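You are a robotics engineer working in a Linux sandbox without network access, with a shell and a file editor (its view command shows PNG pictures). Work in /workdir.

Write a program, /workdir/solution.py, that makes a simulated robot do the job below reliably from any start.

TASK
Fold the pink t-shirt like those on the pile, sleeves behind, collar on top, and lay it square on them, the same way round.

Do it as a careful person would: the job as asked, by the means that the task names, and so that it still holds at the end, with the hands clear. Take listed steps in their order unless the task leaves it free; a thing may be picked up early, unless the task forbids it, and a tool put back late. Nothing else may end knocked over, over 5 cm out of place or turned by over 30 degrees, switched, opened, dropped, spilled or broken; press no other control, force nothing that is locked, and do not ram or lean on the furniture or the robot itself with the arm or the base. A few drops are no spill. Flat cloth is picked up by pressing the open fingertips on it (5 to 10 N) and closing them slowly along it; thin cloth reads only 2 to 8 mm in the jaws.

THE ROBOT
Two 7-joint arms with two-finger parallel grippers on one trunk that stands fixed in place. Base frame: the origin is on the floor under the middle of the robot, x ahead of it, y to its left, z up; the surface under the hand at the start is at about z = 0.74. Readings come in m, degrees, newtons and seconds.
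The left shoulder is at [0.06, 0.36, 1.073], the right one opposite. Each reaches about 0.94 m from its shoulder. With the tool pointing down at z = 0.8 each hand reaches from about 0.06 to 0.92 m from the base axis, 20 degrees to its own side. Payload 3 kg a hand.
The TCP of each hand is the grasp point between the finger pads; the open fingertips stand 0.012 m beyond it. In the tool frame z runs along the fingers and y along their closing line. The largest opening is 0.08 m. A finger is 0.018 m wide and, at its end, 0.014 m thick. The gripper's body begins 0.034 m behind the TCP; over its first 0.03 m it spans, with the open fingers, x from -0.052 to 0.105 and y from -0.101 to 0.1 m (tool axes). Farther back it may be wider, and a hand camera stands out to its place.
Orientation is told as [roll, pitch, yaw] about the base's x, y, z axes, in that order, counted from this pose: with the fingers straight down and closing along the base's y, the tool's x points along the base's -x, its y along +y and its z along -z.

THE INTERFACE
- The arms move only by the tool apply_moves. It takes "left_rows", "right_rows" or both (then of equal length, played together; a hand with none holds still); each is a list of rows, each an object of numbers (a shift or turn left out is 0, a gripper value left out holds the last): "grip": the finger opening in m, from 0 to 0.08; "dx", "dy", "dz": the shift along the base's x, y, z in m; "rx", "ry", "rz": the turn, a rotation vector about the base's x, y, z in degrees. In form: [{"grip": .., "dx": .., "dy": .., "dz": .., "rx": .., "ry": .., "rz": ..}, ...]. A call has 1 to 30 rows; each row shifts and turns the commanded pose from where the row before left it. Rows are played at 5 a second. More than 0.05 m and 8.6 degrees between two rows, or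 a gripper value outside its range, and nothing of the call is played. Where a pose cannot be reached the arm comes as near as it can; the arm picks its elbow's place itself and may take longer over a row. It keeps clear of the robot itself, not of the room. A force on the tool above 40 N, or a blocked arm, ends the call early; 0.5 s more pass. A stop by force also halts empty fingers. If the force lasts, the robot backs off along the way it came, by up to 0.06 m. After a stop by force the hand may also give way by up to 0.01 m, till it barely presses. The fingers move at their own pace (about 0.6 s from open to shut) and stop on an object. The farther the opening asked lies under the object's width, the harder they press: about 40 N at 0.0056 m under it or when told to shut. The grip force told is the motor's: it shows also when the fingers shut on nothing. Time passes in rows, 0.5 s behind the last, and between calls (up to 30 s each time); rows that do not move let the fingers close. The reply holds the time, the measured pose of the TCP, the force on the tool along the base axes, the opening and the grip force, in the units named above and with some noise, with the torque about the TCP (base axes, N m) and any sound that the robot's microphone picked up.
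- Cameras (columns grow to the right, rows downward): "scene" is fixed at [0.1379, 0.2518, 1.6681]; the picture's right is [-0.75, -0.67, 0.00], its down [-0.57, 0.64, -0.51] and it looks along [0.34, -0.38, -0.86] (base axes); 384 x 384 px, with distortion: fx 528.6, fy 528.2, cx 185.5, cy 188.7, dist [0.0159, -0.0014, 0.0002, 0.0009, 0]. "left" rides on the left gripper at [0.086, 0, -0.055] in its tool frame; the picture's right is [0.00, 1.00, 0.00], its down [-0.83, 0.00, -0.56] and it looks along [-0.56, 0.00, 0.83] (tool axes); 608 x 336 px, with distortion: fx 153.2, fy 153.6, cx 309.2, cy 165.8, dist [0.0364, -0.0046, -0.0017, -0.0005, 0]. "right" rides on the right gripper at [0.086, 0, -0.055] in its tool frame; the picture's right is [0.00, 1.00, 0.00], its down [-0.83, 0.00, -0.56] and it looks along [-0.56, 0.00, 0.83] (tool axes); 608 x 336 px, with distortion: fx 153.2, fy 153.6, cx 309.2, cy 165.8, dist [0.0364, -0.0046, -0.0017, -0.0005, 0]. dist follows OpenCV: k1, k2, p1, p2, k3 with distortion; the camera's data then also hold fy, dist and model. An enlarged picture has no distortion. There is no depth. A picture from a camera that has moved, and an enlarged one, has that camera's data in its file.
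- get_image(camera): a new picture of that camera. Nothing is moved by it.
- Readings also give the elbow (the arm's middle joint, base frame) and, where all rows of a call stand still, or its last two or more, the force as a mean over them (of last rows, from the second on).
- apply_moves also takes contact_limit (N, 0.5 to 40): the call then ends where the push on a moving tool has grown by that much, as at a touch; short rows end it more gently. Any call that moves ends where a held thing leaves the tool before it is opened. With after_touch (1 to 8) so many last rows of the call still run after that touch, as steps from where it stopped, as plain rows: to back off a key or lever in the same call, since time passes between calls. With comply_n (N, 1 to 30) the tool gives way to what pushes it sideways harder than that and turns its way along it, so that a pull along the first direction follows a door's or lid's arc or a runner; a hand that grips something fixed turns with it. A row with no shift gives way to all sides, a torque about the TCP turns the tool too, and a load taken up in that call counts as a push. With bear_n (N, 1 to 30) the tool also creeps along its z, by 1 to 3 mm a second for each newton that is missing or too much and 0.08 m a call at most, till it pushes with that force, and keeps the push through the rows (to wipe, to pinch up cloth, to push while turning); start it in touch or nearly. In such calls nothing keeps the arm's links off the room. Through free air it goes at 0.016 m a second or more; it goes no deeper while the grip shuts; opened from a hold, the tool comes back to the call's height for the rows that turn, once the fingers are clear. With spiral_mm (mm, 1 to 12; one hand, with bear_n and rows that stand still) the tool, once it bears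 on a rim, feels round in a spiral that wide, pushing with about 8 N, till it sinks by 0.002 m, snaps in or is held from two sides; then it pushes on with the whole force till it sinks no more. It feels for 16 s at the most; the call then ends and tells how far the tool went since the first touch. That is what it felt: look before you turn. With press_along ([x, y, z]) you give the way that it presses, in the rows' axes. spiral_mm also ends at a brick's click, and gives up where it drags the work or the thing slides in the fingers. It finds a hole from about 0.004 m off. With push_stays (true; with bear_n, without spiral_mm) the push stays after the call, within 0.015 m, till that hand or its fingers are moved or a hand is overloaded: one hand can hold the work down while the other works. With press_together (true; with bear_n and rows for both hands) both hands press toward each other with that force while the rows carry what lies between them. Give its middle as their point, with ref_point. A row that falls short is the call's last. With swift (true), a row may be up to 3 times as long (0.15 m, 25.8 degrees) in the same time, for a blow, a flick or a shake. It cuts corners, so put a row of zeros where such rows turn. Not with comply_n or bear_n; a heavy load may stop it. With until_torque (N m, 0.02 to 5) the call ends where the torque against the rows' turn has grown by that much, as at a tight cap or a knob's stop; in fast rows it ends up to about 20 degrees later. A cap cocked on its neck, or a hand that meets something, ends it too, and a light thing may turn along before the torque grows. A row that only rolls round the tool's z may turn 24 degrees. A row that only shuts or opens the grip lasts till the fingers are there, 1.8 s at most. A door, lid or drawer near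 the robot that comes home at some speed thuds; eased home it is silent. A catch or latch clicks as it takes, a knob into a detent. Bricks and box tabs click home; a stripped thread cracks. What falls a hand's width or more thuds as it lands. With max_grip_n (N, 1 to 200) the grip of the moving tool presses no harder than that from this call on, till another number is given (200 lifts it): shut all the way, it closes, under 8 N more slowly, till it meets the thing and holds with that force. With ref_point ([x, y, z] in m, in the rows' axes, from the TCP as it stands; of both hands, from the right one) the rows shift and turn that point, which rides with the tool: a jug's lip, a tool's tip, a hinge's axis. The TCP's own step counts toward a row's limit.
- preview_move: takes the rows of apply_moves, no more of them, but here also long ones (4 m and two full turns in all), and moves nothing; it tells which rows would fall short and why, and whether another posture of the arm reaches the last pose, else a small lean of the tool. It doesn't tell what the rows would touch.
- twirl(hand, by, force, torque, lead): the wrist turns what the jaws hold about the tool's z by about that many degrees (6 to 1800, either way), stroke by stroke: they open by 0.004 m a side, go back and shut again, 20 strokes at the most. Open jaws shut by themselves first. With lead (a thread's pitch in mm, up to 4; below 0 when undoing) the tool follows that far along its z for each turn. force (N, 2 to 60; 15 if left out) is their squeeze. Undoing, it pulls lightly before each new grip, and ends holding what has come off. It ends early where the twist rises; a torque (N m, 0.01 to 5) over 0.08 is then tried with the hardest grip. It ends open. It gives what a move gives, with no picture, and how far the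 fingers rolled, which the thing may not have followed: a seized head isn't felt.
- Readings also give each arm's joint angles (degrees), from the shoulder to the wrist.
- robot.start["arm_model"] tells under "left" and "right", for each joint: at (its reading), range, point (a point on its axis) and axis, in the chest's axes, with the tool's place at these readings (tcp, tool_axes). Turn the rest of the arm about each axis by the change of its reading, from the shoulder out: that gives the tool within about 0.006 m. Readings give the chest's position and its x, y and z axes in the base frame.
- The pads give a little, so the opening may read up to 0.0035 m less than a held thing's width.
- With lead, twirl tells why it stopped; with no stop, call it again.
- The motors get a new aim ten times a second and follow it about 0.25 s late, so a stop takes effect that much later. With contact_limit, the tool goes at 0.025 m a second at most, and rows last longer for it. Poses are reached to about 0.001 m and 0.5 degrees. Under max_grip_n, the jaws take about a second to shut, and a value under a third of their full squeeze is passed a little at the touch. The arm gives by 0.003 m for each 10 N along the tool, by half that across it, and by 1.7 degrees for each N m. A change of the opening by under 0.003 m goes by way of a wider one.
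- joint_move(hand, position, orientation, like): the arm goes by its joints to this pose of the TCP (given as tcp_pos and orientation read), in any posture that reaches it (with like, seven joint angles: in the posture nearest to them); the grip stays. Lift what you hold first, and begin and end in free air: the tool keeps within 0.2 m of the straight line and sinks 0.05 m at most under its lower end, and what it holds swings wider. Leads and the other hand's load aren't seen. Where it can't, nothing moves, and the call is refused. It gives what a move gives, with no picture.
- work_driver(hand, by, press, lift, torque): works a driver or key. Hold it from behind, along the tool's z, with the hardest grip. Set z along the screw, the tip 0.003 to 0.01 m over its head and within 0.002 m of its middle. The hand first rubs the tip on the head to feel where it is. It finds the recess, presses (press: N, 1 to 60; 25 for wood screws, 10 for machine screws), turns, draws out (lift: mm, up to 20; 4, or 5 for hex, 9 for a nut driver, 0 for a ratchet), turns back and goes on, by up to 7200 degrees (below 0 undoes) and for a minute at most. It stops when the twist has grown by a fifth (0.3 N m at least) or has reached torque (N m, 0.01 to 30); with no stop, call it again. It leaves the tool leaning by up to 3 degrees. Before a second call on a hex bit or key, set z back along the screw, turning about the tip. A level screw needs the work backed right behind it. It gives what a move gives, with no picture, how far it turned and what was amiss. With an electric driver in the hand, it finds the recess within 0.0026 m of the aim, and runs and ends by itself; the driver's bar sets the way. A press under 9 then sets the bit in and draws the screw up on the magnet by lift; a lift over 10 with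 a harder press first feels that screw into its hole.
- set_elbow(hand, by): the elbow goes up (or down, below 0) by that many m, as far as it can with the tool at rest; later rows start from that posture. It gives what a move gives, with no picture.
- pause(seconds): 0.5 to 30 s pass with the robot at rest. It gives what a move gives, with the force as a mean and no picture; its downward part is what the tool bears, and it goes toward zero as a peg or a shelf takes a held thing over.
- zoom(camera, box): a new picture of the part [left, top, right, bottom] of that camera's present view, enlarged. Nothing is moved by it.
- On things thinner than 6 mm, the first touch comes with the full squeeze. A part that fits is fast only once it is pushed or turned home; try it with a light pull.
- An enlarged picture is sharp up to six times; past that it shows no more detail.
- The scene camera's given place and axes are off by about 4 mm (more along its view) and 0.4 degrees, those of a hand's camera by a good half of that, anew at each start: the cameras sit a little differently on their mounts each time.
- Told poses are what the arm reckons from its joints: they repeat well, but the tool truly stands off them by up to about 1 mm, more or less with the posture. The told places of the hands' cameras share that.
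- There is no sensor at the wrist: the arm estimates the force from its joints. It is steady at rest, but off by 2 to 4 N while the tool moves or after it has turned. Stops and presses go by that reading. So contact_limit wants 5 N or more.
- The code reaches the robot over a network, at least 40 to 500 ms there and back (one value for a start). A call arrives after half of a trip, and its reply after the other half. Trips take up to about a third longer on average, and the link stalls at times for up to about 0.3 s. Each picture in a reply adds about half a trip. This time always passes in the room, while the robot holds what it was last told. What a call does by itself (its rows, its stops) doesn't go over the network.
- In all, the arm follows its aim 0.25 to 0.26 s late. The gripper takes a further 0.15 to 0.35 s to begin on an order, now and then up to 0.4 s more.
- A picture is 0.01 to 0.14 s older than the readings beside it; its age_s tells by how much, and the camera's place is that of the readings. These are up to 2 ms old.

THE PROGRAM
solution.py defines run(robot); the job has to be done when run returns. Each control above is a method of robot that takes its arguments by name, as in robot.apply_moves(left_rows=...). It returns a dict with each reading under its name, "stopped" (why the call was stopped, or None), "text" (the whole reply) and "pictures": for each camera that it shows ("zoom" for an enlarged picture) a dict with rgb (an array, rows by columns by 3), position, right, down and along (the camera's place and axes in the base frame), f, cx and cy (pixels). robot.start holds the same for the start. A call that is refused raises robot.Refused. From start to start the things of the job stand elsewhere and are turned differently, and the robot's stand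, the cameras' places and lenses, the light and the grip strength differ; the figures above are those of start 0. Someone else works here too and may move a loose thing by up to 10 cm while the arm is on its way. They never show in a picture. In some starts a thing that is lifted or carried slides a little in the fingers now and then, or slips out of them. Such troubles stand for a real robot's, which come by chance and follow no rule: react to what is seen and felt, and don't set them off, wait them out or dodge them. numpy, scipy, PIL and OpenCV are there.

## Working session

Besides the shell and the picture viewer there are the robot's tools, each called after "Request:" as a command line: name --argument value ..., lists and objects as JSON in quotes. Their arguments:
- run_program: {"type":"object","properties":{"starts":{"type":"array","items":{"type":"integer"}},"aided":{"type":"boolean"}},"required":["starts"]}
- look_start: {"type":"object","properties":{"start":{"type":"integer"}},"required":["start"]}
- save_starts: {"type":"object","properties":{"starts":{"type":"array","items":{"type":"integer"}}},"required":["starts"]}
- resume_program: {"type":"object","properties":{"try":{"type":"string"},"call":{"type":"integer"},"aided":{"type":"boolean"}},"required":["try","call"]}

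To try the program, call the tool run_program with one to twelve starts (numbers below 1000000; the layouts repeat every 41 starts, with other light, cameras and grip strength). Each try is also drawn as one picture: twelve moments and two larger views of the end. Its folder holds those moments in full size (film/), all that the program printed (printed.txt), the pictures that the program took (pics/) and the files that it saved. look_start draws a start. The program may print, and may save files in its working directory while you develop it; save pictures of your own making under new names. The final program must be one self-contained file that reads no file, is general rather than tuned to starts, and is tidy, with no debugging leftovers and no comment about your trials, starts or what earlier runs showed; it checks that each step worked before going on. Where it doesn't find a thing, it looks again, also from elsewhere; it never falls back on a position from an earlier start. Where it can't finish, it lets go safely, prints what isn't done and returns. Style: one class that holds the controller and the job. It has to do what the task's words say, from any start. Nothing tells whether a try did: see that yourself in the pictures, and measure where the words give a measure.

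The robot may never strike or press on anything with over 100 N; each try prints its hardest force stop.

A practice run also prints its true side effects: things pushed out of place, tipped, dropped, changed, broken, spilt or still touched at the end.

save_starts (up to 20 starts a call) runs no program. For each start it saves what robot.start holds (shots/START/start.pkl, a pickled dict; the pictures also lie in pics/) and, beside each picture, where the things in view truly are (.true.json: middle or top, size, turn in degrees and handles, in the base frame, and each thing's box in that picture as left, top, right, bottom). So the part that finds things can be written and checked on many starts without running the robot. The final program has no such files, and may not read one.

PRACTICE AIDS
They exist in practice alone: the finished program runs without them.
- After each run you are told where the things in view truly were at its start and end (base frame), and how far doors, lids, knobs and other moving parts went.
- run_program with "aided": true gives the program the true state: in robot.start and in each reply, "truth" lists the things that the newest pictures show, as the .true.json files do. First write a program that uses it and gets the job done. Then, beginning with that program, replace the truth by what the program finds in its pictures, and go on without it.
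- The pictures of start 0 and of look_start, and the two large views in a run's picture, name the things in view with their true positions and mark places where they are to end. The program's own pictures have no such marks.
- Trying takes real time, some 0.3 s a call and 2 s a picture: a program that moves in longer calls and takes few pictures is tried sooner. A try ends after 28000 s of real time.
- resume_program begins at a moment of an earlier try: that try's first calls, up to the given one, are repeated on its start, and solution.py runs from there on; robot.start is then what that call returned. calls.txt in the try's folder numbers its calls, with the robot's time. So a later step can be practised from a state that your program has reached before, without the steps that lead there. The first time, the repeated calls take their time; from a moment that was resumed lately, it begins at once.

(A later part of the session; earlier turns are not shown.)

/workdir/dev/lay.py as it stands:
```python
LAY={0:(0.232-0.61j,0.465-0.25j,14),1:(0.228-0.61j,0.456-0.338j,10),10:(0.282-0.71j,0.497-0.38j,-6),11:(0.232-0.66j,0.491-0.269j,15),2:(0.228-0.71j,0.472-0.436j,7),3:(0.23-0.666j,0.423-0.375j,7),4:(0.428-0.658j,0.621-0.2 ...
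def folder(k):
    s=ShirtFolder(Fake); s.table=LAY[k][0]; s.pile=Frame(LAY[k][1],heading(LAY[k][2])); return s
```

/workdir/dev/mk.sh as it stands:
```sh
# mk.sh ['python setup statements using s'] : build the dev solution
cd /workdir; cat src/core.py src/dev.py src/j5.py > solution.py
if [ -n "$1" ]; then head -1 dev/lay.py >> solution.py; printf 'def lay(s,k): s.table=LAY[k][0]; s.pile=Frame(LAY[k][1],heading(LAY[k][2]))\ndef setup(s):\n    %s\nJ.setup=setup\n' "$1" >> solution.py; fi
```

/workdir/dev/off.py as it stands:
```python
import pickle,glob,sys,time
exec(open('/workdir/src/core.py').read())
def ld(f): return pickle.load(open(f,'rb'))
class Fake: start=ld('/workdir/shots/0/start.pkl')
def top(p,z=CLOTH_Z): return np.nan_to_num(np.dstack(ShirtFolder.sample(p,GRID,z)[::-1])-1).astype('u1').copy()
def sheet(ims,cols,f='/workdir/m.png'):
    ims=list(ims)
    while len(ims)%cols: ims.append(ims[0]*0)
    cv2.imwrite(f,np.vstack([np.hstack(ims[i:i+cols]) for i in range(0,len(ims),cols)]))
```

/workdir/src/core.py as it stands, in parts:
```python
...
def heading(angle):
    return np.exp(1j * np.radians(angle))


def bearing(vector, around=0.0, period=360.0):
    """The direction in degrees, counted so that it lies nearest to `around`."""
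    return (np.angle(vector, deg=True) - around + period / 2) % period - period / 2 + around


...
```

```bash
cd /workdir && bash dev/mk.sh 's.limit=260' && d=runs/023_start8; timeout 500 python dev/fake.py $d/v03*r.pkl $d/v{01,04,06,08,10,12}*l.pkl runs/026_start8/v03*l.pkl runs/027_start8/v16*l.pkl | tail -30; cat dev/lg.sh; nproc
```

```text
[42 t=74 w=2] box (0.704+0.029j) 73.371 (0.487+0.366j) 0.763 None
[42 t=74 w=2] match 0.936 (-1,) 0.006 73.5 False
[42 t=74 w=2] edge 0.001 0.104
[42 t=74 w=2] need -0.116
[42 t=74 w=3] slide (-0.087+0.04j) 15.0 0.025 0.009 span 0.31 goal (-0.087+0.04j) 15.0 0.025
[50 t=86 w=3] survey v10 area 0.136 table (0.434-0.658j) pile (0.721-0.42j) 24.0
[50 t=86 w=3] box (0.631+0.097j) 91.215 (0.479+0.371j) 0.763 None
[50 t=86 w=3] match 0.929 (-1,) 0.006 96.0 False
[50 t=86 w=3] edge 0.002 0.104
[53 t=92 w=3] pinch l:[0.8073,0.2273,0.7533] [0,0,-85] q[2,0,0,49] F[0,0,0] o=0.003 r:[0.7347,-0.1305,0.7533] [0,0,95] q[15,5,0,58] F[0,0,0] o=0.003
[59 t=101 w=3] survey v12 area 0.098 table (0.434-0.658j) pile (0.721-0.42j) 24.0
[59 t=101 w=3] box (0.584+0.091j) 97.913 (0.496+0.209j) 0.945 None
[59 t=101 w=3] need -0.114
[59 t=101 w=5] slide (0.125-0.1j) 67.5 0.018 0.008 span 0.315 goal (0.138-0.04j) 67.5 0.021
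[67 t=117 w=5] survey v14 area 0.098 table (0.434-0.658j) pile (0.721-0.42j) 24.0
[67 t=117 w=5] box (0.697+0.024j) 164.82 (0.502+0.209j) 0.939 None
[70 t=122 w=5] pinch l:[0.517,0.1633,0.7533] [0,0,-105] q[2,0,0,49] F[0,0,0] o=0.003 r:[0.4554,0.002,0.7533] [0,0,75] q[15,5,0,58] F[0,0,0] o=0.003
[70 t=122 w=5] pull 0.12 [-0.077 -0.038  0.001  0.023]
[77 t=135 w=5] survey v16 area 0.051 table (0.434-0.658j) pile (0.721-0.42j) 24.0
[77 t=135 w=5] box (0.709-0.046j) -3.859 (0.248+0.216j) 0.942 (0.007+0.001j)
[80 t=141 w=5] pinch l:[0.605,0.0474,0.7533] [0,0,-94] q[2,0,0,49] F[0,0,0] o=0.003 r:[0.5934,-0.1247,0.7533] [0,0,86] q[15,5,0,58] F[0,0,0] o=0.003
[81 t=144 w=5] aside 0.162 0.072
[83 t=147 w=5] aside 0.162 0.07
[83 t=147 w=5] aside 0.122 0.052
[83 t=147 w=5] aside -0.014 0.02
[83 t=147 w=5] aside -0.064 0.016
[83 t=147 w=5] aside -0.094 0.014
[88 t=159 w=5] stack 0.003 (-0.031+0.013j) 2.774 [-0.019 -0.001  0.004 -0.015]
[91 t=165 w=5] pinch l:[0.5606,-0.3955,0.8173] [6,-51,-66] q[2,0,0,49] F[0,0,0] o=0.003 r:[0.6327,-0.5384,0.8153] [0,0,117] q[15,5,0,58] F[0,0,0] o=0.003
[97 t=173 w=5] stack 0.003 (-0.031+0.013j) 2.774 [-0.019 -0.001  0.004 -0.015]
# compact log: lg.sh run [starts...]
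r=$1; shift; ks="$@"; [ -z "$ks" ] && ks=$(ls -d runs/${r}_* | sed 's/.*start//' | sort -n)
for k in $ks; do echo -n "== $k: "; grep -v " OC \| l:\[\|survey v\|force on the tool changed\|hanging\|taut\|] need\|j) 0.7.. None" runs/${r}_start$k/log.txt | sed 's/^\[[0-9]* t=\([0-9]*\) w=[0-9]*\]/\1/; s/; the commanded.*//; s/stopped in //; s/the arm was //; s/out of reach, approached as far as the arm can//; s/ span .*//; s/ room .* stroke//; s/ False//; s/ None//; s/box ([^)]*)/box/; s/\(pull [0-9.]*\).*/\1/; s/ pile now.*//; s/\b0\././g; s/[()]//g' | grep -v "SETBACK row" | cut -c1-130 | tr '\n' '|'; echo; done
2
```

Request:
run_program --starts '[41,42,44,45,46,47,49,50,51,52,53,57]' --aided true

```text
start 41: the program ran to its end; ended at 271 s after 110 calls; force stops 0; side effects: none; picture: runs/028_start41/film.png
truly, at the start (base frame, m): pink t-shirt middle [0.51, 0.083, 0.765], its own corners (two of the hem, then the upper outer ends) [[0.428, 0.056, 0.742], [0.518, 0.051, 0.754], [0.459, 0.171, 0.741], [0.517, 0.008, 0.741]], the middle of its top edge [0.547, 0.186, 0.743], 19% lying open; folded pink t-shirt middle [0.464, -0.249, 0.792], turned -76.0 degrees; folded pink t-shirt middle [0.47, -0.249, 0.771], turned -75.0 degrees; folded pink t-shirt middle [0.475, -0.242, 0.75], turned -78.0 degrees
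truly, at the end (base frame, m): pink t-shirt middle [0.455, -0.258, 0.815], its own corners (two of the hem, then the upper outer ends) [[0.561, -0.203, 0.811], [0.567, -0.271, 0.812], [0.477, -0.213, 0.827], [0.405, -0.204, 0.811]], the middle of its top edge [0.553, -0.203, 0.815], 26% lying open; folded pink t-shirt middle [0.464, -0.249, 0.792], turned -76.0 degrees; folded pink t-shirt middle [0.47, -0.249, 0.771], turned -75.0 degrees; folded pink t-shirt middle [0.475, -0.242, 0.75], turned -78.0 degrees

start 42: the program ran to its end; ended at 218 s after 91 calls; force stops 0; side effects: none; picture: runs/028_start42/film.png
truly, at the start (base frame, m): pink t-shirt middle [0.474, 0.058, 0.765], its own corners (two of the hem, then the upper outer ends) [[0.396, 0.022, 0.742], [0.486, 0.027, 0.754], [0.412, 0.139, 0.741], [0.49, -0.015, 0.741]], the middle of its top edge [0.498, 0.165, 0.743], 19% lying open; folded pink t-shirt middle [0.459, -0.338, 0.792], turned -80.0 degrees; folded pink t-shirt middle [0.465, -0.338, 0.771], turned -79.0 degrees; folded pink t-shirt middle [0.47, -0.331, 0.75], turned -82.0 degrees
truly, at the end (base frame, m): pink t-shirt middle [0.457, -0.341, 0.815], its own corners (two of the hem, then the upper outer ends) [[0.584, -0.304, 0.813], [0.546, -0.359, 0.811], [0.492, -0.332, 0.816], [0.444, -0.268, 0.815]], the middle of its top edge [0.558, -0.308, 0.813], 27% lying open; folded pink t-shirt middle [0.459, -0.338, 0.792], turned -80.0 degrees; folded pink t-shirt middle [0.465, -0.338, 0.771], turned -79.0 degrees; folded pink t-shirt middle [0.47, -0.331, 0.75], turned -82.0 degrees

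start 44: the program ran to its end; ended at 223 s after 91 calls; force stops 0; side effects: none; picture: runs/028_start44/film.png
truly, at the start (base frame, m): pink t-shirt middle [0.455, 0.027, 0.765], its own corners (two of the hem, then the upper outer ends) [[0.372, 0.051, 0.742], [0.444, -0.004, 0.754], [0.462, 0.129, 0.741], [0.419, -0.039, 0.741]], the middle of its top edge [0.544, 0.092, 0.743], 19% lying open; folded pink t-shirt middle [0.422, -0.373, 0.792], turned -82.0 degrees; folded pink t-shirt middle [0.428, -0.374, 0.771], turned -80.0 degrees; folded pink t-shirt middle [0.433, -0.367, 0.75], turned -83.0 degrees
truly, at the end (base frame, m): pink t-shirt middle [0.414, -0.383, 0.817], its own corners (two of the hem, then the upper outer ends) [[0.51, -0.317, 0.817], [0.499, -0.396, 0.812], [0.452, -0.367, 0.82], [0.4, -0.369, 0.815]], the middle of its top edge [0.527, -0.353, 0.807], 26% lying open; folded pink t-shirt middle [0.412, -0.375, 0.792], turned -82.0 degrees; folded pink t-shirt middle [0.419, -0.376, 0.771], turned -81.0 degrees; folded pink t-shirt middle [0.424, -0.369, 0.75], turned -83.0 degrees

start 45: the program ran to its end; ended at 275 s after 111 calls; force stops 0; side effects: none; picture: runs/028_start45/film.png
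truly, at the start (base frame, m): pink t-shirt middle [0.683, 0.035, 0.765], its own corners (two of the hem, then the upper outer ends) [[0.598, 0.022, 0.742], [0.686, 0.002, 0.754], [0.648, 0.13, 0.741], [0.678, -0.04, 0.741]], the middle of its top edge [0.737, 0.13, 0.743], 19% lying open; folded pink t-shirt middle [0.621, -0.266, 0.792], turned -68.0 degrees; folded pink t-shirt middle [0.627, -0.271, 0.771], turned -67.0 degrees; folded pink t-shirt middle [0.631, -0.262, 0.75], turned -70.0 degrees
truly, at the end (base frame, m): pink t-shirt middle [0.649, 0.221, 0.746], its own corners (two of the hem, then the upper outer ends) [[0.638, 0.374, 0.742], [0.43, 0.383, 0.77], [0.447, 0.031, 0.748], [0.923, 0.223, 0.758]], the middle of its top edge [0.727, 0.026, 0.742], 83% lying open; folded pink t-shirt middle [0.621, -0.266, 0.792], turned -68.0 degrees; folded pink t-shirt middle [0.627, -0.271, 0.771], turned -67.0 degrees; folded pink t-shirt middle [0.631, -0.262, 0.75], turned -70.0 degrees
The shirt is not folded and stacked: the shirt would not fold neatly

start 46: the program ran to its end; ended at 215 s after 90 calls; force stops 0; side effects: none; picture: runs/028_start46/film.png
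truly, at the start (base frame, m): pink t-shirt middle [0.565, 0.033, 0.765], its own corners (two of the hem, then the upper outer ends) [[0.482, 0.011, 0.742], [0.571, 0.0, 0.754], [0.519, 0.124, 0.741], [0.568, -0.042, 0.741]], the middle of its top edge [0.607, 0.134, 0.743], 19% lying open; folded pink t-shirt middle [0.561, -0.294, 0.792], turned -70.0 degrees; folded pink t-shirt middle [0.568, -0.299, 0.771], turned -69.0 degrees; folded pink t-shirt middle [0.571, -0.289, 0.75], turned -71.0 degrees
truly, at the end (base frame, m): pink t-shirt middle [0.565, -0.304, 0.814], its own corners (two of the hem, then the upper outer ends) [[0.664, -0.249, 0.807], [0.659, -0.302, 0.812], [0.614, -0.276, 0.809], [0.605, -0.326, 0.822]], the middle of its top edge [0.657, -0.234, 0.814], 27% lying open; folded pink t-shirt middle [0.553, -0.299, 0.792], turned -70.0 degrees; folded pink t-shirt middle [0.559, -0.304, 0.771], turned -69.0 degrees; folded pink t-shirt middle [0.562, -0.294, 0.75], turned -71.0 degrees

start 47: the program ran to its end; ended at 281 s after 99 calls; force stops 0; side effects: none; picture: runs/028_start47/film.png
truly, at the start (base frame, m): pink t-shirt middle [0.636, -0.014, 0.765], its own corners (two of the hem, then the upper outer ends) [[0.55, -0.018, 0.742], [0.635, -0.047, 0.754], [0.61, 0.084, 0.741], [0.623, -0.088, 0.741]], the middle of its top edge [0.699, 0.075, 0.743], 19% lying open; folded pink t-shirt middle [0.704, -0.287, 0.792], turned -62.0 degrees; folded pink t-shirt middle [0.709, -0.292, 0.771], turned -61.0 degrees; folded pink t-shirt middle [0.712, -0.284, 0.75], turned -64.0 degrees
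truly, at the end (base frame, m): pink t-shirt middle [0.713, 0.109, 0.748], its own corners (two of the hem, then the upper outer ends) [[0.81, 0.392, 0.742], [0.683, 0.17, 0.748], [0.817, -0.139, 0.752], [0.531, 0.247, 0.753]], the middle of its top edge [0.59, -0.024, 0.742], 59% lying open; folded pink t-shirt middle [0.704, -0.287, 0.792], turned -62.0 degrees; folded pink t-shirt middle [0.709, -0.292, 0.771], turned -61.0 degrees; folded pink t-shirt middle [0.712, -0.284, 0.75], turned -64.0 degrees
The shirt is not folded and stacked: the shirt would not fold neatly

start 49: the program ran to its end; ended at 301 s after 117 calls; force stops 0; side effects: none; picture: runs/028_start49/film.png
truly, at the start (base frame, m): pink t-shirt middle [0.621, -0.025, 0.765], its own corners (two of the hem, then the upper outer ends) [[0.535, -0.027, 0.742], [0.619, -0.058, 0.754], [0.597, 0.074, 0.741], [0.606, -0.099, 0.741]], the middle of its top edge [0.686, 0.063, 0.743], 19% lying open; folded pink t-shirt middle [0.72, -0.419, 0.792], turned -66.0 degrees; folded pink t-shirt middle [0.726, -0.424, 0.771], turned -65.0 degrees; folded pink t-shirt middle [0.729, -0.416, 0.75], turned -67.0 degrees
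truly, at the end (base frame, m): pink t-shirt middle [0.734, 0.106, 0.751], its own corners (two of the hem, then the upper outer ends) [[0.557, 0.099, 0.742], [0.744, -0.103, 0.748], [0.65, -0.062, 0.75], [0.783, 0.351, 0.749]], the middle of its top edge [0.657, 0.182, 0.744], 43% lying open; folded pink t-shirt middle [0.717, -0.423, 0.792], turned -62.0 degrees; folded pink t-shirt middle [0.723, -0.428, 0.771], turned -62.0 degrees; folded pink t-shirt middle [0.726, -0.419, 0.75], turned -64.0 degrees
The shirt is not folded and stacked: a pose is out of reach

start 50: the program ran to its end; ended at 299 s after 112 calls; force stops 0; side effects: none; picture: runs/028_start50/film.png
truly, at the start (base frame, m): pink t-shirt middle [0.559, 0.174, 0.765], its own corners (two of the hem, then the upper outer ends) [[0.475, 0.159, 0.742], [0.563, 0.141, 0.754], [0.521, 0.268, 0.741], [0.556, 0.099, 0.741]], the middle of its top edge [0.611, 0.271, 0.743], 19% lying open; folded pink t-shirt middle [0.558, -0.197, 0.792], turned -77.0 degrees; folded pink t-shirt middle [0.564, -0.197, 0.771], turned -76.0 degrees; folded pink t-shirt middle [0.569, -0.19, 0.75], turned -79.0 degrees
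truly, at the end (base frame, m): pink t-shirt middle [0.733, 0.169, 0.753], its own corners (two of the hem, then the upper outer ends) [[0.741, 0.45, 0.758], [0.777, 0.251, 0.762], [0.648, -0.012, 0.746], [0.663, 0.169, 0.745]], the middle of its top edge [0.79, -0.009, 0.752], 32% lying open; folded pink t-shirt middle [0.558, -0.197, 0.792], turned -77.0 degrees; folded pink t-shirt middle [0.564, -0.197, 0.771], turned -76.0 degrees; folded pink t-shirt middle [0.569, -0.19, 0.75], turned -79.0 degrees
The shirt is not folded and stacked: the shirt would not fold neatly

start 51: the program ran to its end; ended at 255 s after 101 calls; force stops 0; side effects: none; picture: runs/028_start51/film.png
truly, at the start (base frame, m): pink t-shirt middle [0.517, -0.093, 0.765], its own corners (two of the hem, then the upper outer ends) [[0.433, -0.077, 0.742], [0.509, -0.125, 0.754], [0.515, 0.009, 0.741], [0.488, -0.162, 0.741]], the middle of its top edge [0.599, -0.02, 0.743], 19% lying open; folded pink t-shirt middle [0.496, -0.379, 0.792], turned -96.0 degrees; folded pink t-shirt middle [0.497, -0.39, 0.771], turned -95.0 degrees; folded pink t-shirt middle [0.503, -0.387, 0.75], turned -98.0 degrees
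truly, at the end (base frame, m): pink t-shirt middle [0.486, -0.382, 0.815], its own corners (two of the hem, then the upper outer ends) [[0.602, -0.381, 0.819], [0.59, -0.449, 0.813], [0.521, -0.403, 0.818], [0.527, -0.388, 0.814]], the middle of its top edge [0.59, -0.364, 0.821], 27% lying open; folded pink t-shirt middle [0.496, -0.379, 0.792], turned -96.0 degrees; folded pink t-shirt middle [0.497, -0.39, 0.771], turned -95.0 degrees; folded pink t-shirt middle [0.503, -0.387, 0.75], turned -98.0 degrees

start 52: the program ran to its end; ended at 245 s after 100 calls; force stops 0; side effects: none; picture: runs/028_start52/film.png
truly, at the start (base frame, m): pink t-shirt middle [0.506, -0.038, 0.765], its own corners (two of the hem, then the upper outer ends) [[0.421, -0.03, 0.742], [0.501, -0.07, 0.754], [0.494, 0.064, 0.741], [0.484, -0.109, 0.741]], the middle of its top edge [0.581, 0.043, 0.743], 19% lying open; folded pink t-shirt middle [0.494, -0.271, 0.792], turned -74.0 degrees; folded pink t-shirt middle [0.5, -0.272, 0.771], turned -73.0 degrees; folded pink t-shirt middle [0.504, -0.264, 0.75], turned -76.0 degrees
truly, at the end (base frame, m): pink t-shirt middle [0.498, -0.272, 0.814], its own corners (two of the hem, then the upper outer ends) [[0.542, -0.2, 0.816], [0.609, -0.314, 0.807], [0.568, -0.302, 0.818], [0.547, -0.226, 0.808]], the middle of its top edge [0.605, -0.214, 0.799], 31% lying open; folded pink t-shirt middle [0.493, -0.271, 0.792], turned -74.0 degrees; folded pink t-shirt middle [0.5, -0.272, 0.771], turned -73.0 degrees; folded pink t-shirt middle [0.504, -0.264, 0.75], turned -76.0 degrees

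start 53: the program ran to its end; ended at 239 s after 98 calls; force stops 0; side effects: none; picture: runs/028_start53/film.png
truly, at the start (base frame, m): pink t-shirt middle [0.523, -0.015, 0.765], its own corners (two of the hem, then the upper outer ends) [[0.437, -0.019, 0.742], [0.522, -0.048, 0.754], [0.496, 0.084, 0.741], [0.51, -0.089, 0.741]], the middle of its top edge [0.585, 0.075, 0.743], 19% lying open; folded pink t-shirt middle [0.536, -0.408, 0.792], turned -93.0 degrees; folded pink t-shirt middle [0.538, -0.416, 0.771], turned -92.0 degrees; folded pink t-shirt middle [0.544, -0.412, 0.75], turned -94.0 degrees
truly, at the end (base frame, m): pink t-shirt middle [0.538, -0.416, 0.814], its own corners (two of the hem, then the upper outer ends) [[0.65, -0.426, 0.811], [0.631, -0.443, 0.811], [0.594, -0.414, 0.814], [0.554, -0.341, 0.811]], the middle of its top edge [0.65, -0.407, 0.815], 27% lying open; folded pink t-shirt middle [0.536, -0.408, 0.792], turned -93.0 degrees; folded pink t-shirt middle [0.538, -0.416, 0.771], turned -92.0 degrees; folded pink t-shirt middle [0.544, -0.412, 0.75], turned -94.0 degrees

start 57: the program ran to its end; ended at 263 s after 107 calls; force stops 0; side effects: none; picture: runs/028_start57/film.png
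truly, at the start (base frame, m): pink t-shirt middle [0.634, 0.033, 0.765], its own corners (two of the hem, then the upper outer ends) [[0.554, 0.064, 0.742], [0.62, 0.003, 0.754], [0.65, 0.134, 0.741], [0.592, -0.029, 0.741]], the middle of its top edge [0.728, 0.089, 0.743], 19% lying open; folded pink t-shirt middle [0.632, -0.379, 0.792], turned -86.0 degrees; folded pink t-shirt middle [0.639, -0.382, 0.771], turned -85.0 degrees; folded pink t-shirt middle [0.644, -0.377, 0.75], turned -88.0 degrees
truly, at the end (base frame, m): pink t-shirt middle [0.647, 0.043, 0.778], its own corners (two of the hem, then the upper outer ends) [[0.626, 0.059, 0.744], [0.668, -0.009, 0.742], [0.665, 0.086, 0.773], [0.646, 0.029, 0.779]], the middle of its top edge [0.66, 0.041, 0.766], 16% lying open; folded pink t-shirt middle [0.632, -0.38, 0.792], turned -86.0 degrees
The shirt is not folded and stacked: the shirt did not lie square on the pile
```

```bash
cd /workdir && bash dev/lg.sh 028; for k in 41 42 44 46 51 52 53 57 49; do ls runs/028_start$k/*check_stack*pkl; done | tr '\n' ' '
```

```text
== 41: 41 lay .84+.15j 85 -1 .47|54 HS 0|67 lay .42+.35j 35 1 .51|84 match .941 1, -1 .007 16.5|84 slide .038+0j 22.5 .025 .01|104 box 43.519 .49+.505j .689|104 match .946 1, -1 .007 37.5|127 match .96 -1, .005 39.0|127 edge .001 .101|127 slide -.1+.12j 22.5 .025 .01|144 match .951 -1, .007 60.0|144 edge .001 .103|164 box 61.89 .479+.194j .938|164 slide .188-.22j 97.5 .009 .01|187 box 159.018 .489+.194j .928|201 pull .08|215 box -20.696 .242+.191j .958 .01+.003j|215 slide .013+0j .0 .012 .01|238 STOP  ['left hand : row 20 row 20: the arm would meet the other arm; short by .011 m and .0 degrees']|239 STOP  ['left hand : row 1 row 1: the arm would meet the other arm; short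 by .009 m and 1.0 degrees']|250 stack .001 -.013+.013j 4.285 [ .006 -.003 -.005 -.001]|271 stack .004 -.025+.008j 7.236 [-.006 -.007  .003  .005]|
== 42: 38 lay .84+.15j 85 -1 .47|51 HS 0|63 lay .37+.27j 65 1 .45|77 match .957 1, -1 .007 48.0|97 match .923 -1, .007 49.5|97 edge .001 .116|116 box 50.951 .486+.212j .914|116 slide .05-.18j 120.0 .025 .01|140 box 170.353 .49+.213j .911|148 pull .04|161 box -6.122 .238+.211j .956 .007+.01j|196 stack .008 -.011+.02j -.61 [ .009 -.006  .001  .006]|218 stack .01 -.021+.017j -1.952 [ .005 -.011  .003  .011]|
== 44: 32 lay .87+.03j 90 -1 .47|45 HS 0|62 lay .37+.23j 65 1 .45|76 match .948 1, -1 .006 49.5|100 match .925 -1, .005 51.0|100 edge .002 .111|122 box 46.794 .474+.202j .881|122 slide -.025-.16j 120.0 .021 .01|143 box 166.33 .476+.202j .895|153 pull .0|171 box -10.922 .237+.203j .916 .013+0j|191 STOP  ['left hand : row 14 row 14: the arm would meet the other arm; short by .015 m and .0 degrees']|204 stack .007 -.008+.008j -.2 [ .005 -.003 -.009  .008]|222 stack .01 -.013-.003j 5.222 [ .001 -.005 -.015  .01 ]|
== 45: 36 lay .82+.07j 75 -1 .47|50 HS 0|63 lay .46+.21j 90 1 .39|77 match .939 1, -1 .008 76.5|96 match .908 -1, .006 79.5|96 edge .005 .131|96 HS 0|96 slide -.05+.06j .0 .025 .01|110 match .913 -1, .006 79.5|110 edge .004 .129|110 HS 0|122 lay .46+.21j 90 1 .39|136 match .826 1, -1 .015 81.0 True|136 HS 0|149 lay .46+.21j 90 1 .39|167 match .821 1, .012 72.0|167 HS 0|181 lay .46+.21j 90 1 .39|202 match .832 1, .01 67.5|236 lay .91+.15j 100 -1 .45|250 HS 0|263 lay .46+.21j 90 1 .39|
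== 46: 33 lay .84+.15j 85 -1 .47|45 HS 0|57 lay .39+.29j 80 1 .51|74 match .959 1, -1 .006 60.0|97 match .94 1, .006 63.0|97 edge .001 .096|120 box 62.641 .478+.2j .915|120 slide .025-.18j 105.0 .016 .01|141 box 167.276 .482+.199j .921|153 pull .04|172 box -5.988 .239+.201j .958 .015+.008j|199 stack .008 -.002+.019j 3.153 [ .011 -.012  .004  .006]|214 stack .008 -.012+.011j 6.992 [ .005 -.003  .005  .009]|
== 47: 41 lay .87+.09j 85 -1 .47|55 HS 0|72 lay .46+.23j 90 1 .39|86 match .942 1, -1 .008 76.5|112 match .919 -1, .004 78.0|112 edge .002 .123|112 slide -.075+0j 7.5 .025 .01|130 match .918 -1, .005 85.5|130 edge .001 .128|130 HS 0|146 lay .48+.19j 90 1 .39|162 match .884 1, -1 .004 82.5 True|162 HS 0|177 lay .48+.19j 90 1 .39|193 match .878 1, -1 .017 78.0 True|193 HS 0|209 lay .48+.19j 90 1 .39|228 match .882 1, -1 .019 78.0 True|272 lay .88+.09j 85 -1 .47|
== 49: 39 lay .85+.09j 85 -1 .47|53 HS 0|70 lay .46+.09j 90 1 .45|85 match .937 1, -1 .005 72.0|106 match .942 -1, .004 73.5|106 edge .001 .098|106 slide -.1+.02j 15.0 .025 .01|122 match .949 -1, .005 88.5|122 edge .002 .104|142 box 90.231 .489+.197j .92|142 slide .15-.1j 75.0 .01 .01|162 box 164.564 .494+.198j .917|173 pull .12|187 box -11.328 .245+.201j .9 .008+.001j|201 aside .161 .072|204 aside .161 .072|204 aside .121 .054|204 aside -.013 .026|204 aside -.063 .024|204 aside -.093 .02|217 stack .018 -.017+.043j 1.541 [-.001  .007  .018  .001]|234 SETBACK a pose is out of reach|252 box -44.056 .238+.264j .574|291 lay .87+.09j 90 -1 .47|
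== 50: 37 lay .83+.21j 85 -1 .47|52 HS 0|64 lay .42+.33j 85 1 .41|80 match .953 1, -1 .009 70.5|80 HS 0|94 lay .42+.33j 85 1 .41|109 match .934 1, -1 .008 72.0|129 match .89 -1, .008 72.0|129 HS 0|145 lay .42+.33j 85 1 .41|161 match .841 1, -1 .012 76.5 True|161 HS 0|175 lay .42+.33j 85 1 .41|197 match .839 -1, .011 91.5|236 lay .85+.23j 90 -1 .47|289 lay .85+.23j 90 -1 .47|
== 51: 36 lay .85+.03j 85 -1 .47|49 HS 0|62 lay .4+.17j 75 1 .47|82 match .938 1, -1 .007 55.5|103 match .934 -1, .006 57.0|103 edge .002 .105|103 slide -.075+.06j .0 .025 .01|120 match .929 -1, .006 55.5|120 edge .002 .105|142 box 56.625 .477+.195j .938|142 slide .05-.12j 105.0 .013 .01|163 box 161.482 .477+.195j .943|175 pull .0|189 box -17.938 .243+.194j .922 .009+.007j|224 stack .005 -.018+.013j .862 [ .003 -.003  .006  .003]|254 stack .012 -.041+.011j 8.603 [-.015 -.     .007  .013]|
== 52: 41 lay .86+.11j 90 -1 .45|54 HS 0|65 lay .42+.19j 85 1 .41|79 match .935 1, -1 .006 67.5|98 match .916 -1, .005 67.5|98 edge .005 .116|98 slide -.137+.06j .0 .025 .01|116 match .907 -1, .006 67.5|116 edge .004 .12|141 box 65.463 .481+.202j .92|141 slide .113-.2j 90.0 .007 .01|162 box 155.491 .483+.203j .928|180 pull .04|193 box -28.241 .258+.227j .87 .026+.003j|222 stack .019 .007+.021j 1.447 [.008 .002 .015 .02 ]|240 STOP  ['left hand : row 2 row 2: the arm would meet the other arm; short by .003 m and .0 degrees']|245 stack .021 -.002+.015j 3.899 [ .006 -.008  .015  .022]|
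== 53: 41 lay .86+.03j 85 -1 .47|52 HS 0|64 lay .38+.17j 70 1 .49|80 match .959 1, -1 .003 52.5|105 match .947 -1, .004 54.0|105 edge .003 .108|105 slide -.062+.02j 7.5 .025 .01|120 box 57.138 .469+.367j .77|120 match .952 -1, .003 61.5|120 edge .002 .108|143 box 60.904 .474+.207j .918|143 slide .05-.08j 105.0 .024 .01|163 box 165.596 .475+.208j .921|176 pull .0|190 box -12.378 .24+.205j .952 .003+.003j|204 aside .158 .02|208 aside .158 .02|220 stack .012 -.009+.017j .9 [ .013 -.011  .012  .004]|238 stack .014 -.02+.01j 1.481 [ .005 -.011  .014  .005]|
== 57: 35 lay .85+.09j 85 -1 .47|47 HS 0|63 lay .46+.09j 90 1 .45|77 match .932 1, -1 .006 72.0|97 match .931 -1, .004 76.5|97 edge .002 .106|97 slide -.1+.12j 7.5 .025 .01|114 match .928 -1, .005 82.5|114 edge .002 .109|134 box 83.247 .484+.203j .917|134 slide .138-.2j 82.5 .018 .01|154 box 164.588 .492+.205j .904|167 pull .12|182 box -13.159 .243+.207j .927 .012-.003j|199 aside .159 .036|203 aside .159 .036|203 aside .119 .008|217 stack .009 -.013+.009j 4.683 [.004 .    .01  .003]|240 stack .012 -.035+.003j 17.978 [-.008  .006  .013  .01 ]|251 SETBACK the shirt did not lie square on the pile|
runs/028_start41/v21_check_stack_r.pkl runs/028_start41/v22_check_stack_r.pkl runs/028_start42/v17_check_stack_r.pkl runs/028_start42/v18_check_stack_r.pkl runs/028_start44/v17_check_stack_r.pkl runs/028_start44/v18_check_stack_r.pkl runs/028_start46/v17_check_stack_r.pkl runs/028_start46/v18_check_stack_r.pkl runs/028_start51/v19_check_stack_r.pkl runs/028_start51/v20_check_stack_r.pkl runs/028_start52/v19_check_stack_r.pkl runs/028_start52/v20_check_stack_r.pkl runs/028_start53/v19_check_stack_r.pkl runs/028_start53/v20_check_stack_r.pkl runs/028_start57/v19_check_stack_r.pkl runs/028_start57/v20_check_stack_r.pkl runs/028_start49/v19_check_stack_r.pkl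 
```

```bash
cd /workdir && python dev/big.py 5 0.36 0.001 $(for k in 41 42 44 46 49 51 52 53 57; do echo $(ls runs/028_start$k/*check_stack*pkl | head -1)@0.815; done) runs/028_start41/v02*r.pkl@0.80; cat dev/big.py
```

```text
# big.py cols size res files[@z]...
exec(open('/workdir/dev/off.py').read())
import re
ims=[]; size=float(sys.argv[2]); res=float(sys.argv[3])
for f in sorted(sys.argv[4:],key=lambda f:[int(x) for x in re.findall(r'\d+',f)]):
    z=CLOTH_Z
    if '@' in f: f,z=f.split('@'); z=float(z)
    p=ld(f); t=[t for t in p['truth'] or [] if t['name']=='pink t-shirt']
    if z>0.79: c=p['pile'][0]
    elif t: c=complex(*t[0]['centre'][:2])
    else:
        s=ShirtFolder(Fake); s.table=p['table']; s.pile=Frame(*p['pile']); si=s.find_shirt(p); c=si.points.mean() if si else .55+.1j
    a=np.arange(size/2,-size/2,-res); Z=c+a[:,None]+1j*a
    im=np.nan_to_num(np.dstack(ShirtFolder.sample(p,Z,z)[::-1])-1); im=np.clip(im*190/np.percentile(im[...,2],80),0,255).astype('u1').copy()
    px=lambda q:(round((size/2-(q-c).imag)/res),round((size/2-(q-c).real)/res))
    for k,q in enumerate(t[0]['own_corners']+[t[0]['neck']] if t else []): cv2.circle(im,px(complex(*q[:2])),3,[(0,255,0),(0,255,0),(0,255,255),(0,255,255),(255,255,255)][k],1)
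    if z>0.79: cv2.polylines(im,[np.array([px(q) for q in c+p['pile'][1]*ShirtFolder.rectangle(PILE_HALF)])],True,(0,255,0))
    cv2.line(im,(5,20),(5+round(.1/res),20),(0,255,255))
    cv2.putText(im,f.split('/')[-2].replace('start','')+' '+f.split('/')[-1][:-4]+f" c{p.get('call')}",(3,12),0,.42,(0,255,255)); ims.append(im)
sheet(ims,int(sys.argv[1]))Traceback (most recent call last):
  File "/workdir/dev/big.py", line 8, in <module>
    p=ld(f); t=[t for t in p['truth'] or [] if t['name']=='pink t-shirt']
  File "<string>", line 3, in ld
FileNotFoundError: [Errno 2] No such file or directory: 'runs/028_start41/v02*r.pkl'
```

View /workdir/m.png

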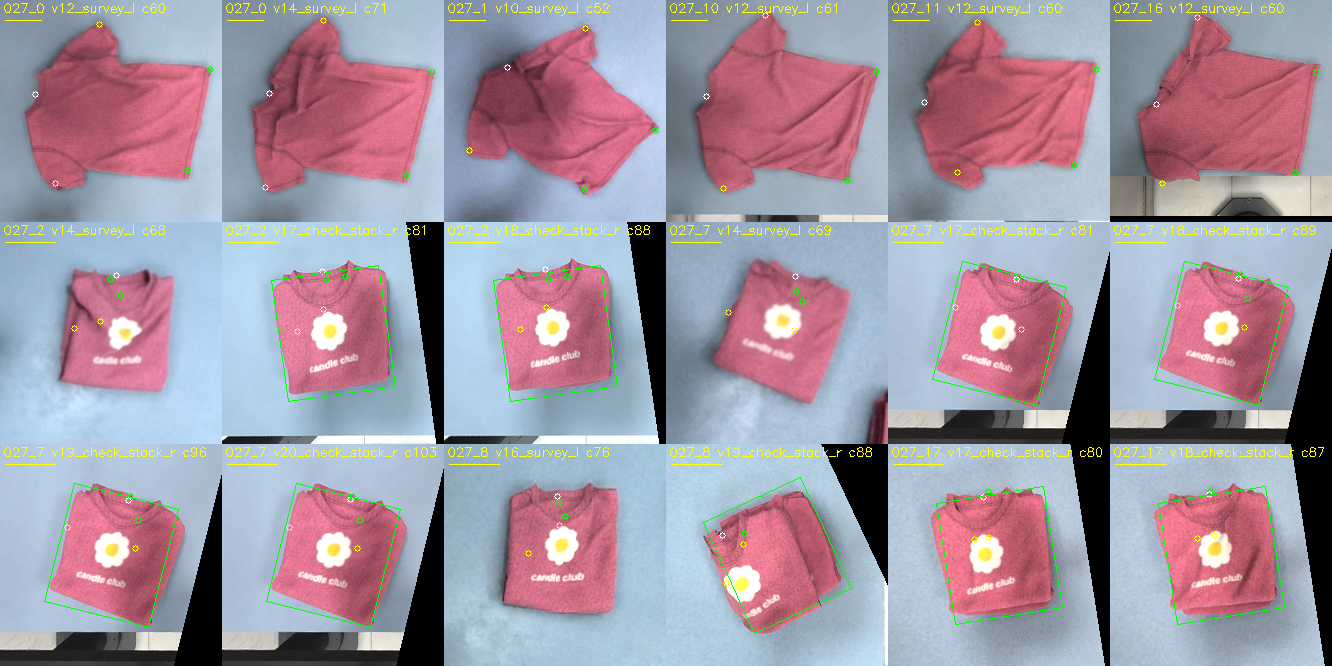

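```bash
cd /workdir && python dev/big.py 6 0.34 0.0012 $(for k in 41 42 44 46 49 51 52 53 57; do for f in runs/028_start$k/*check_stack*pkl; do echo $f@0.815; done; done); for k in 41 42 44 46 49 51 52 53 57; do grep -B1 -A1 "steered" runs/028_start$k/log.txt | grep -o " N .*top\|stack.*" ; done
```

```text
 N [0.551, -0.205, 0.815] C [[0.32,-0.2,0.794],[0.386,-0.371,0.802],[0.58,-0.327,0.808],[0.536,-0.127,0.804]] top
 N [0.553, -0.203, 0.815] C [[0.347,-0.206,0.813],[0.421,-0.381,0.817],[0.585,-0.324,0.804],[0.535,-0.128,0.804]] top
stack 0.004 (-0.025+0.008j) 7.236 [-0.006 -0.007  0.003  0.005]
 N [0.557, -0.308, 0.813] C [[0.333,-0.25,0.804],[0.356,-0.445,0.811],[0.558,-0.442,0.82],[0.571,-0.228,0.802]] top
 N [0.558, -0.308, 0.813] C [[0.363,-0.259,0.803],[0.389,-0.459,0.826],[0.572,-0.438,0.815],[0.569,-0.228,0.802]] top
stack 0.01 (-0.021+0.017j) -1.952 [ 0.005 -0.011  0.003  0.011]
 N [0.519, -0.353, 0.814] C [[0.297,-0.291,0.818],[0.315,-0.478,0.802],[0.522,-0.469,0.819],[0.497,-0.269,0.803]] top
 N [0.527, -0.353, 0.806] C [[0.322,-0.312,0.809],[0.351,-0.496,0.814],[0.542,-0.471,0.807],[0.499,-0.269,0.803]] top
stack 0.01 (-0.013-0.003j) 5.222 [ 0.001 -0.005 -0.015  0.01 ]
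 N [0.652, -0.238, 0.815] C [[0.423,-0.241,0.805],[0.505,-0.421,0.802],[0.688,-0.374,0.816],[0.598,-0.154,0.803]] top
 N [0.657, -0.234, 0.814] C [[0.454,-0.257,0.809],[0.542,-0.427,0.817],[0.705,-0.349,0.808],[0.597,-0.154,0.8]] top
stack 0.008 (-0.012+0.011j) 6.992 [ 0.005 -0.003  0.005  0.009]
 N [0.589, -0.365, 0.821] C [[0.364,-0.459,0.806],[0.584,-0.497,0.805],[0.611,-0.293,0.807],[0.387,-0.272,0.805]] top
 N [0.59, -0.364, 0.821] C [[0.391,-0.485,0.81],[0.588,-0.496,0.803],[0.611,-0.293,0.807],[0.394,-0.289,0.811]] top
stack 0.012 (-0.041+0.011j) 8.603 [-0.015 -0.     0.007  0.013]
 N [0.599, -0.214, 0.803] C [[0.372,-0.19,0.823],[0.425,-0.402,0.81],[0.611,-0.369,0.778],[0.556,-0.12,0.808]] top
 N [0.604, -0.213, 0.801] C [[0.398,-0.199,0.807],[0.455,-0.41,0.82],[0.618,-0.36,0.769],[0.556,-0.121,0.804]] top
 N [0.646, -0.408, 0.815] C [[0.424,-0.496,0.814],[0.614,-0.54,0.813],[0.662,-0.336,0.815],[0.43,-0.31,0.805]] top
 N [0.649, -0.406, 0.815] C [[0.452,-0.325,0.818],[0.459,-0.524,0.83],[0.635,-0.532,0.803],[0.626,-0.298,0.811]] top
stack 0.014 (-0.02+0.01j) 1.481 [ 0.005 -0.011  0.014  0.005]
 N [0.701, -0.341, 0.815] C [[0.488,-0.3,0.794],[0.533,-0.489,0.808],[0.722,-0.454,0.828],[0.7,-0.259,0.803]] top
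 N [0.708, -0.341, 0.811] C [[0.507,-0.315,0.809],[0.568,-0.504,0.826],[0.743,-0.449,0.814],[0.701,-0.259,0.803]] top
stack 0.012 (-0.035+0.003j) 17.978 [-0.008  0.006  0.013  0.01 ]
```

View /workdir/m.png

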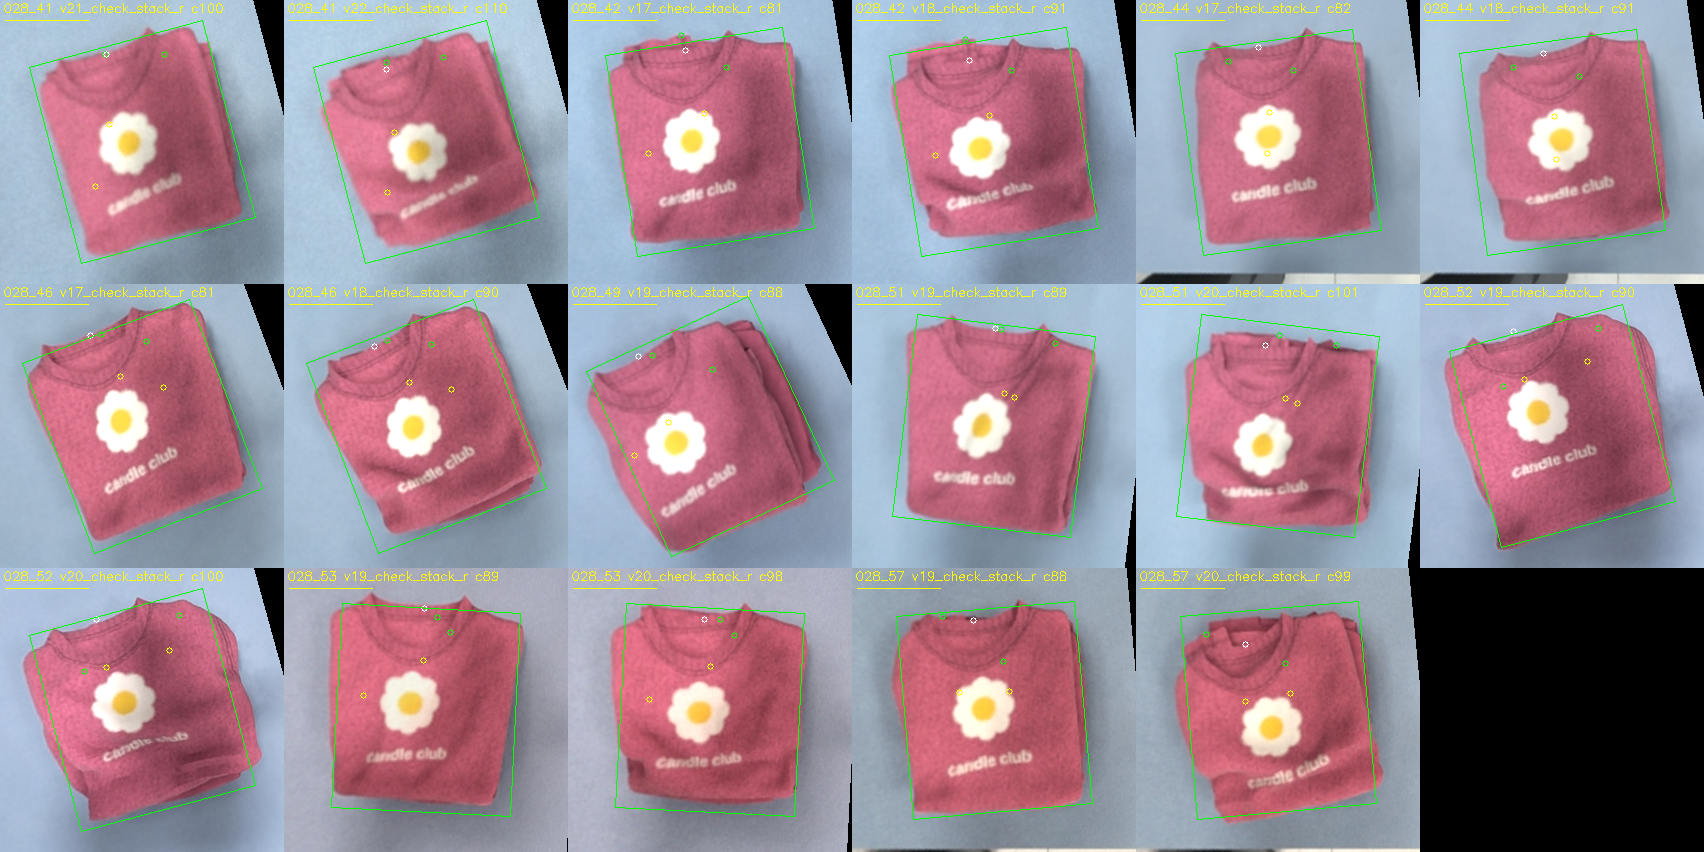

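```bash
cd /workdir && python dev/big.py 7 0.66 0.0028 $(for k in 45 47 50; do ls runs/028_start$k/*survey_l.pkl | sed -n 2,8p; done)
```

```text
(no output)
```

View /workdir/m.png

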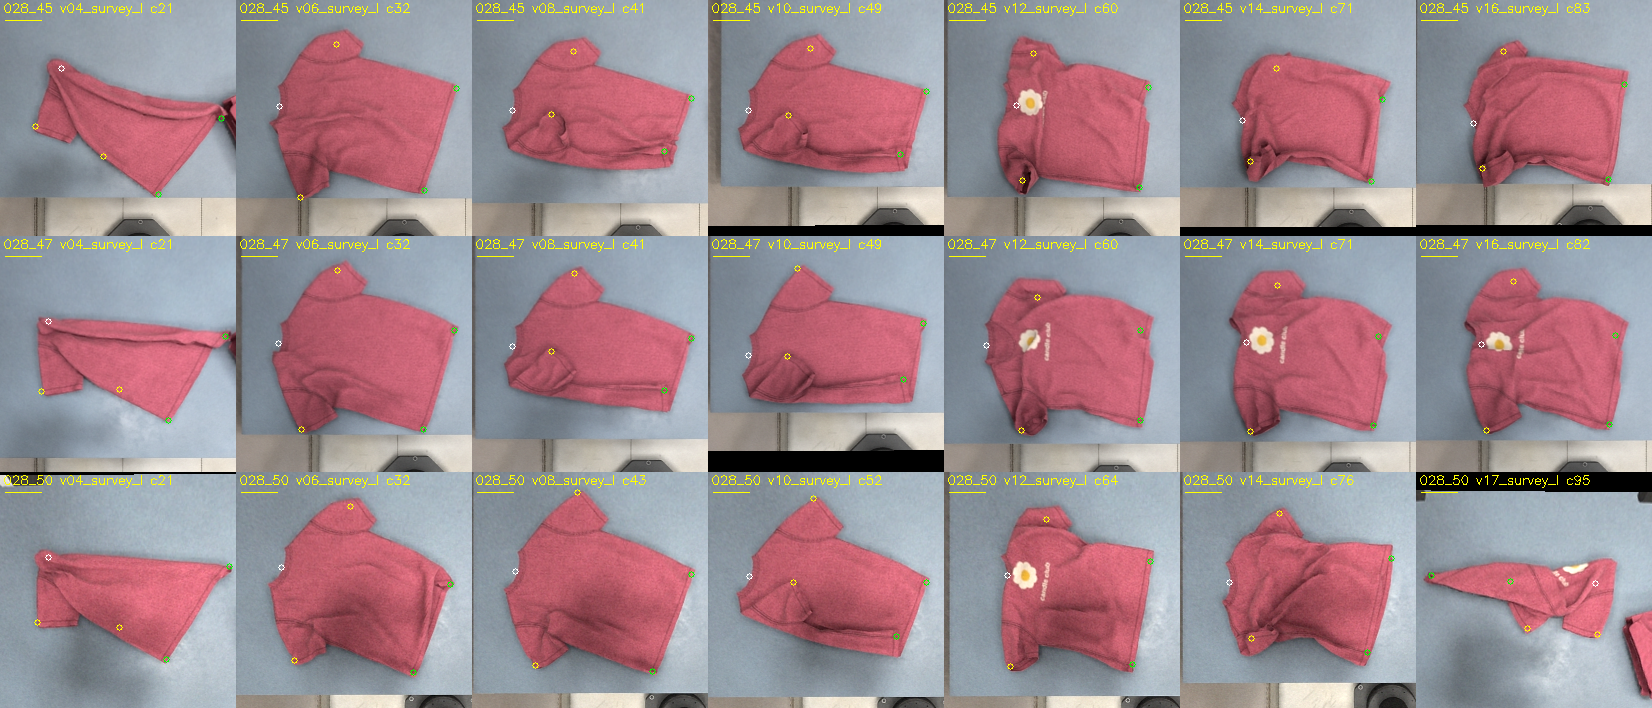

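```bash
cd /workdir && cat dev/off.py; cat > dev/score.py <<'E'
# score.py pkls: truth of the stacked packet in the true pile frame
exec(open('/workdir/dev/off.py').read())
for f in sys.argv[1:]:
    p=ld(f); T=p['truth']; t=[t for t in T if t['name']=='pink t-shirt'][0]; P=max([t for t in T if t['name'].startswith('folded')],key=lambda t:t['centre'][2],default=None)
    if len(sys.argv)==2: print(t); print(P)
    if P is None: print(f,'no pile'); continue
    c=complex(*P['centre'][:2]); ax=heading([v for k,v in P.items() if 'turn' in k or 'yaw' in k][0]+90)
    L=lambda q:(complex(*q[:2])-c)/ax
    C=np.array([L(q) for q in t['corners']]); C=C[np.argsort(np.angle(C))]
    mm=lambda z:f"{z.real*1000:4.0f},{z.imag*1000:4.0f}"
    print(f.split('/')[1][:12].ljust(12),'NR',mm(C[0]),'FR',mm(C[1]),'FL',mm(C[2]),'NL',mm(C[3]),'neck',mm(L(t['neck'])),'mid',mm(L(t['centre'])),'top',t['top_z'],'pile est',mm((p['pile'][0]-c)/ax),round(float(bearing(p['pile'][1]/ax)),1))
E
python dev/score.py runs/028_start42/v17_check*pkl; python dev/score.py $(for k in 41 42 44 46 49 51 52 53 57; do ls runs/028_start$k/*check_stack*pkl | head -1; done)
```

```text
import pickle,glob,sys,time
exec(open('/workdir/src/core.py').read())
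def ld(f): return pickle.load(open(f,'rb'))
class Fake: start=ld('/workdir/shots/0/start.pkl')
def top(p,z=CLOTH_Z): return np.nan_to_num(np.dstack(ShirtFolder.sample(p,GRID,z)[::-1])-1).astype('u1').copy()
def sheet(ims,cols,f='/workdir/m.png'):
    ims=list(ims)
    while len(ims)%cols: ims.append(ims[0]*0)
    cv2.imwrite(f,np.vstack([np.hstack(ims[i:i+cols]) for i in range(0,len(ims),cols)]))
{'name': 'pink t-shirt', 'centre': [0.458, -0.335, 0.814], 'corners': [[0.342, -0.248, 0.814], [0.362, -0.446, 0.818], [0.577, -0.436, 0.821], [0.574, -0.228, 0.799]], 'top_z': 0.835, 'own_corners': [[0.588, -0.304, 0.81], [0.55, -0.358, 0.811], [0.495, -0.331, 0.816], [0.447, -0.264, 0.815]], 'lies_open': 0.28, 'neck': [0.57, -0.308, 0.815]}
{'name': 'folded pink t-shirt', 'centre': [0.459, -0.338, 0.792], 'size': [0.215, 0.244, 0.021], 'yaw': -80.0, 'tilt': 0, 'foot_top_z': [0.781, 0.802]}
028_start42  NR -114, -90 FR   99,-117 FL  132,  88 NL -100, 109 neck  115,  10 mid   -0,   3 top 0.835 pile est    1,  -0 -1.0
028_start41  NR -112, -97 FR  113, -92 FL  109,  95 NL -119,  85 neck  113,  14 mid   -8,  -1 top 0.836 pile est    1,  -2 1.0
028_start42  NR -114, -90 FR   99,-117 FL  132,  88 NL -100, 109 neck  115,  10 mid   -0,   3 top 0.835 pile est    1,  -0 -1.0
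028_start44  NR -118, -92 FR  102,-111 FL  108,  87 NL -106,  99 neck  114,   5 mid   -6,  -1 top 0.846 pile est   -2,  -3 0.0
028_start46  NR -107, -90 FR  111,-112 FL  103, 116 NL -108,  98 neck  123,  20 mid    5,  -2 top 0.833 pile est   -0,  -1 1.0
028_start49  NR -123, -64 FR  108, -63 FL   94, 135 NL -110, 120 neck  114,  41 mid  -10,  27 top 0.839 pile est    1,   2 -2.0
028_start51  NR -110, -97 FR  104,-109 FL  100, 119 NL -111,  94 neck  115,  10 mid   -2,  -1 top 0.839 pile est   -2,  -1 -1.0
028_start52  NR -101,-106 FR   98,-122 FL  121, 119 NL -112, 109 neck  127,  26 mid    5,   5 top 0.839 pile est    2,   1 -1.0
028_start53  NR -108, -93 FR  108,-122 FL  111, 106 NL  -96,  97 neck  127,   3 mid    6,  -2 top 0.834 pile est    6,  -5 -0.0
028_start57  NR -116, -89 FR  108, -92 FL  107,  94 NL -116, 101 neck  106,  17 mid  -14,   6 top 0.836 pile est   -3,  -1 1.0
```

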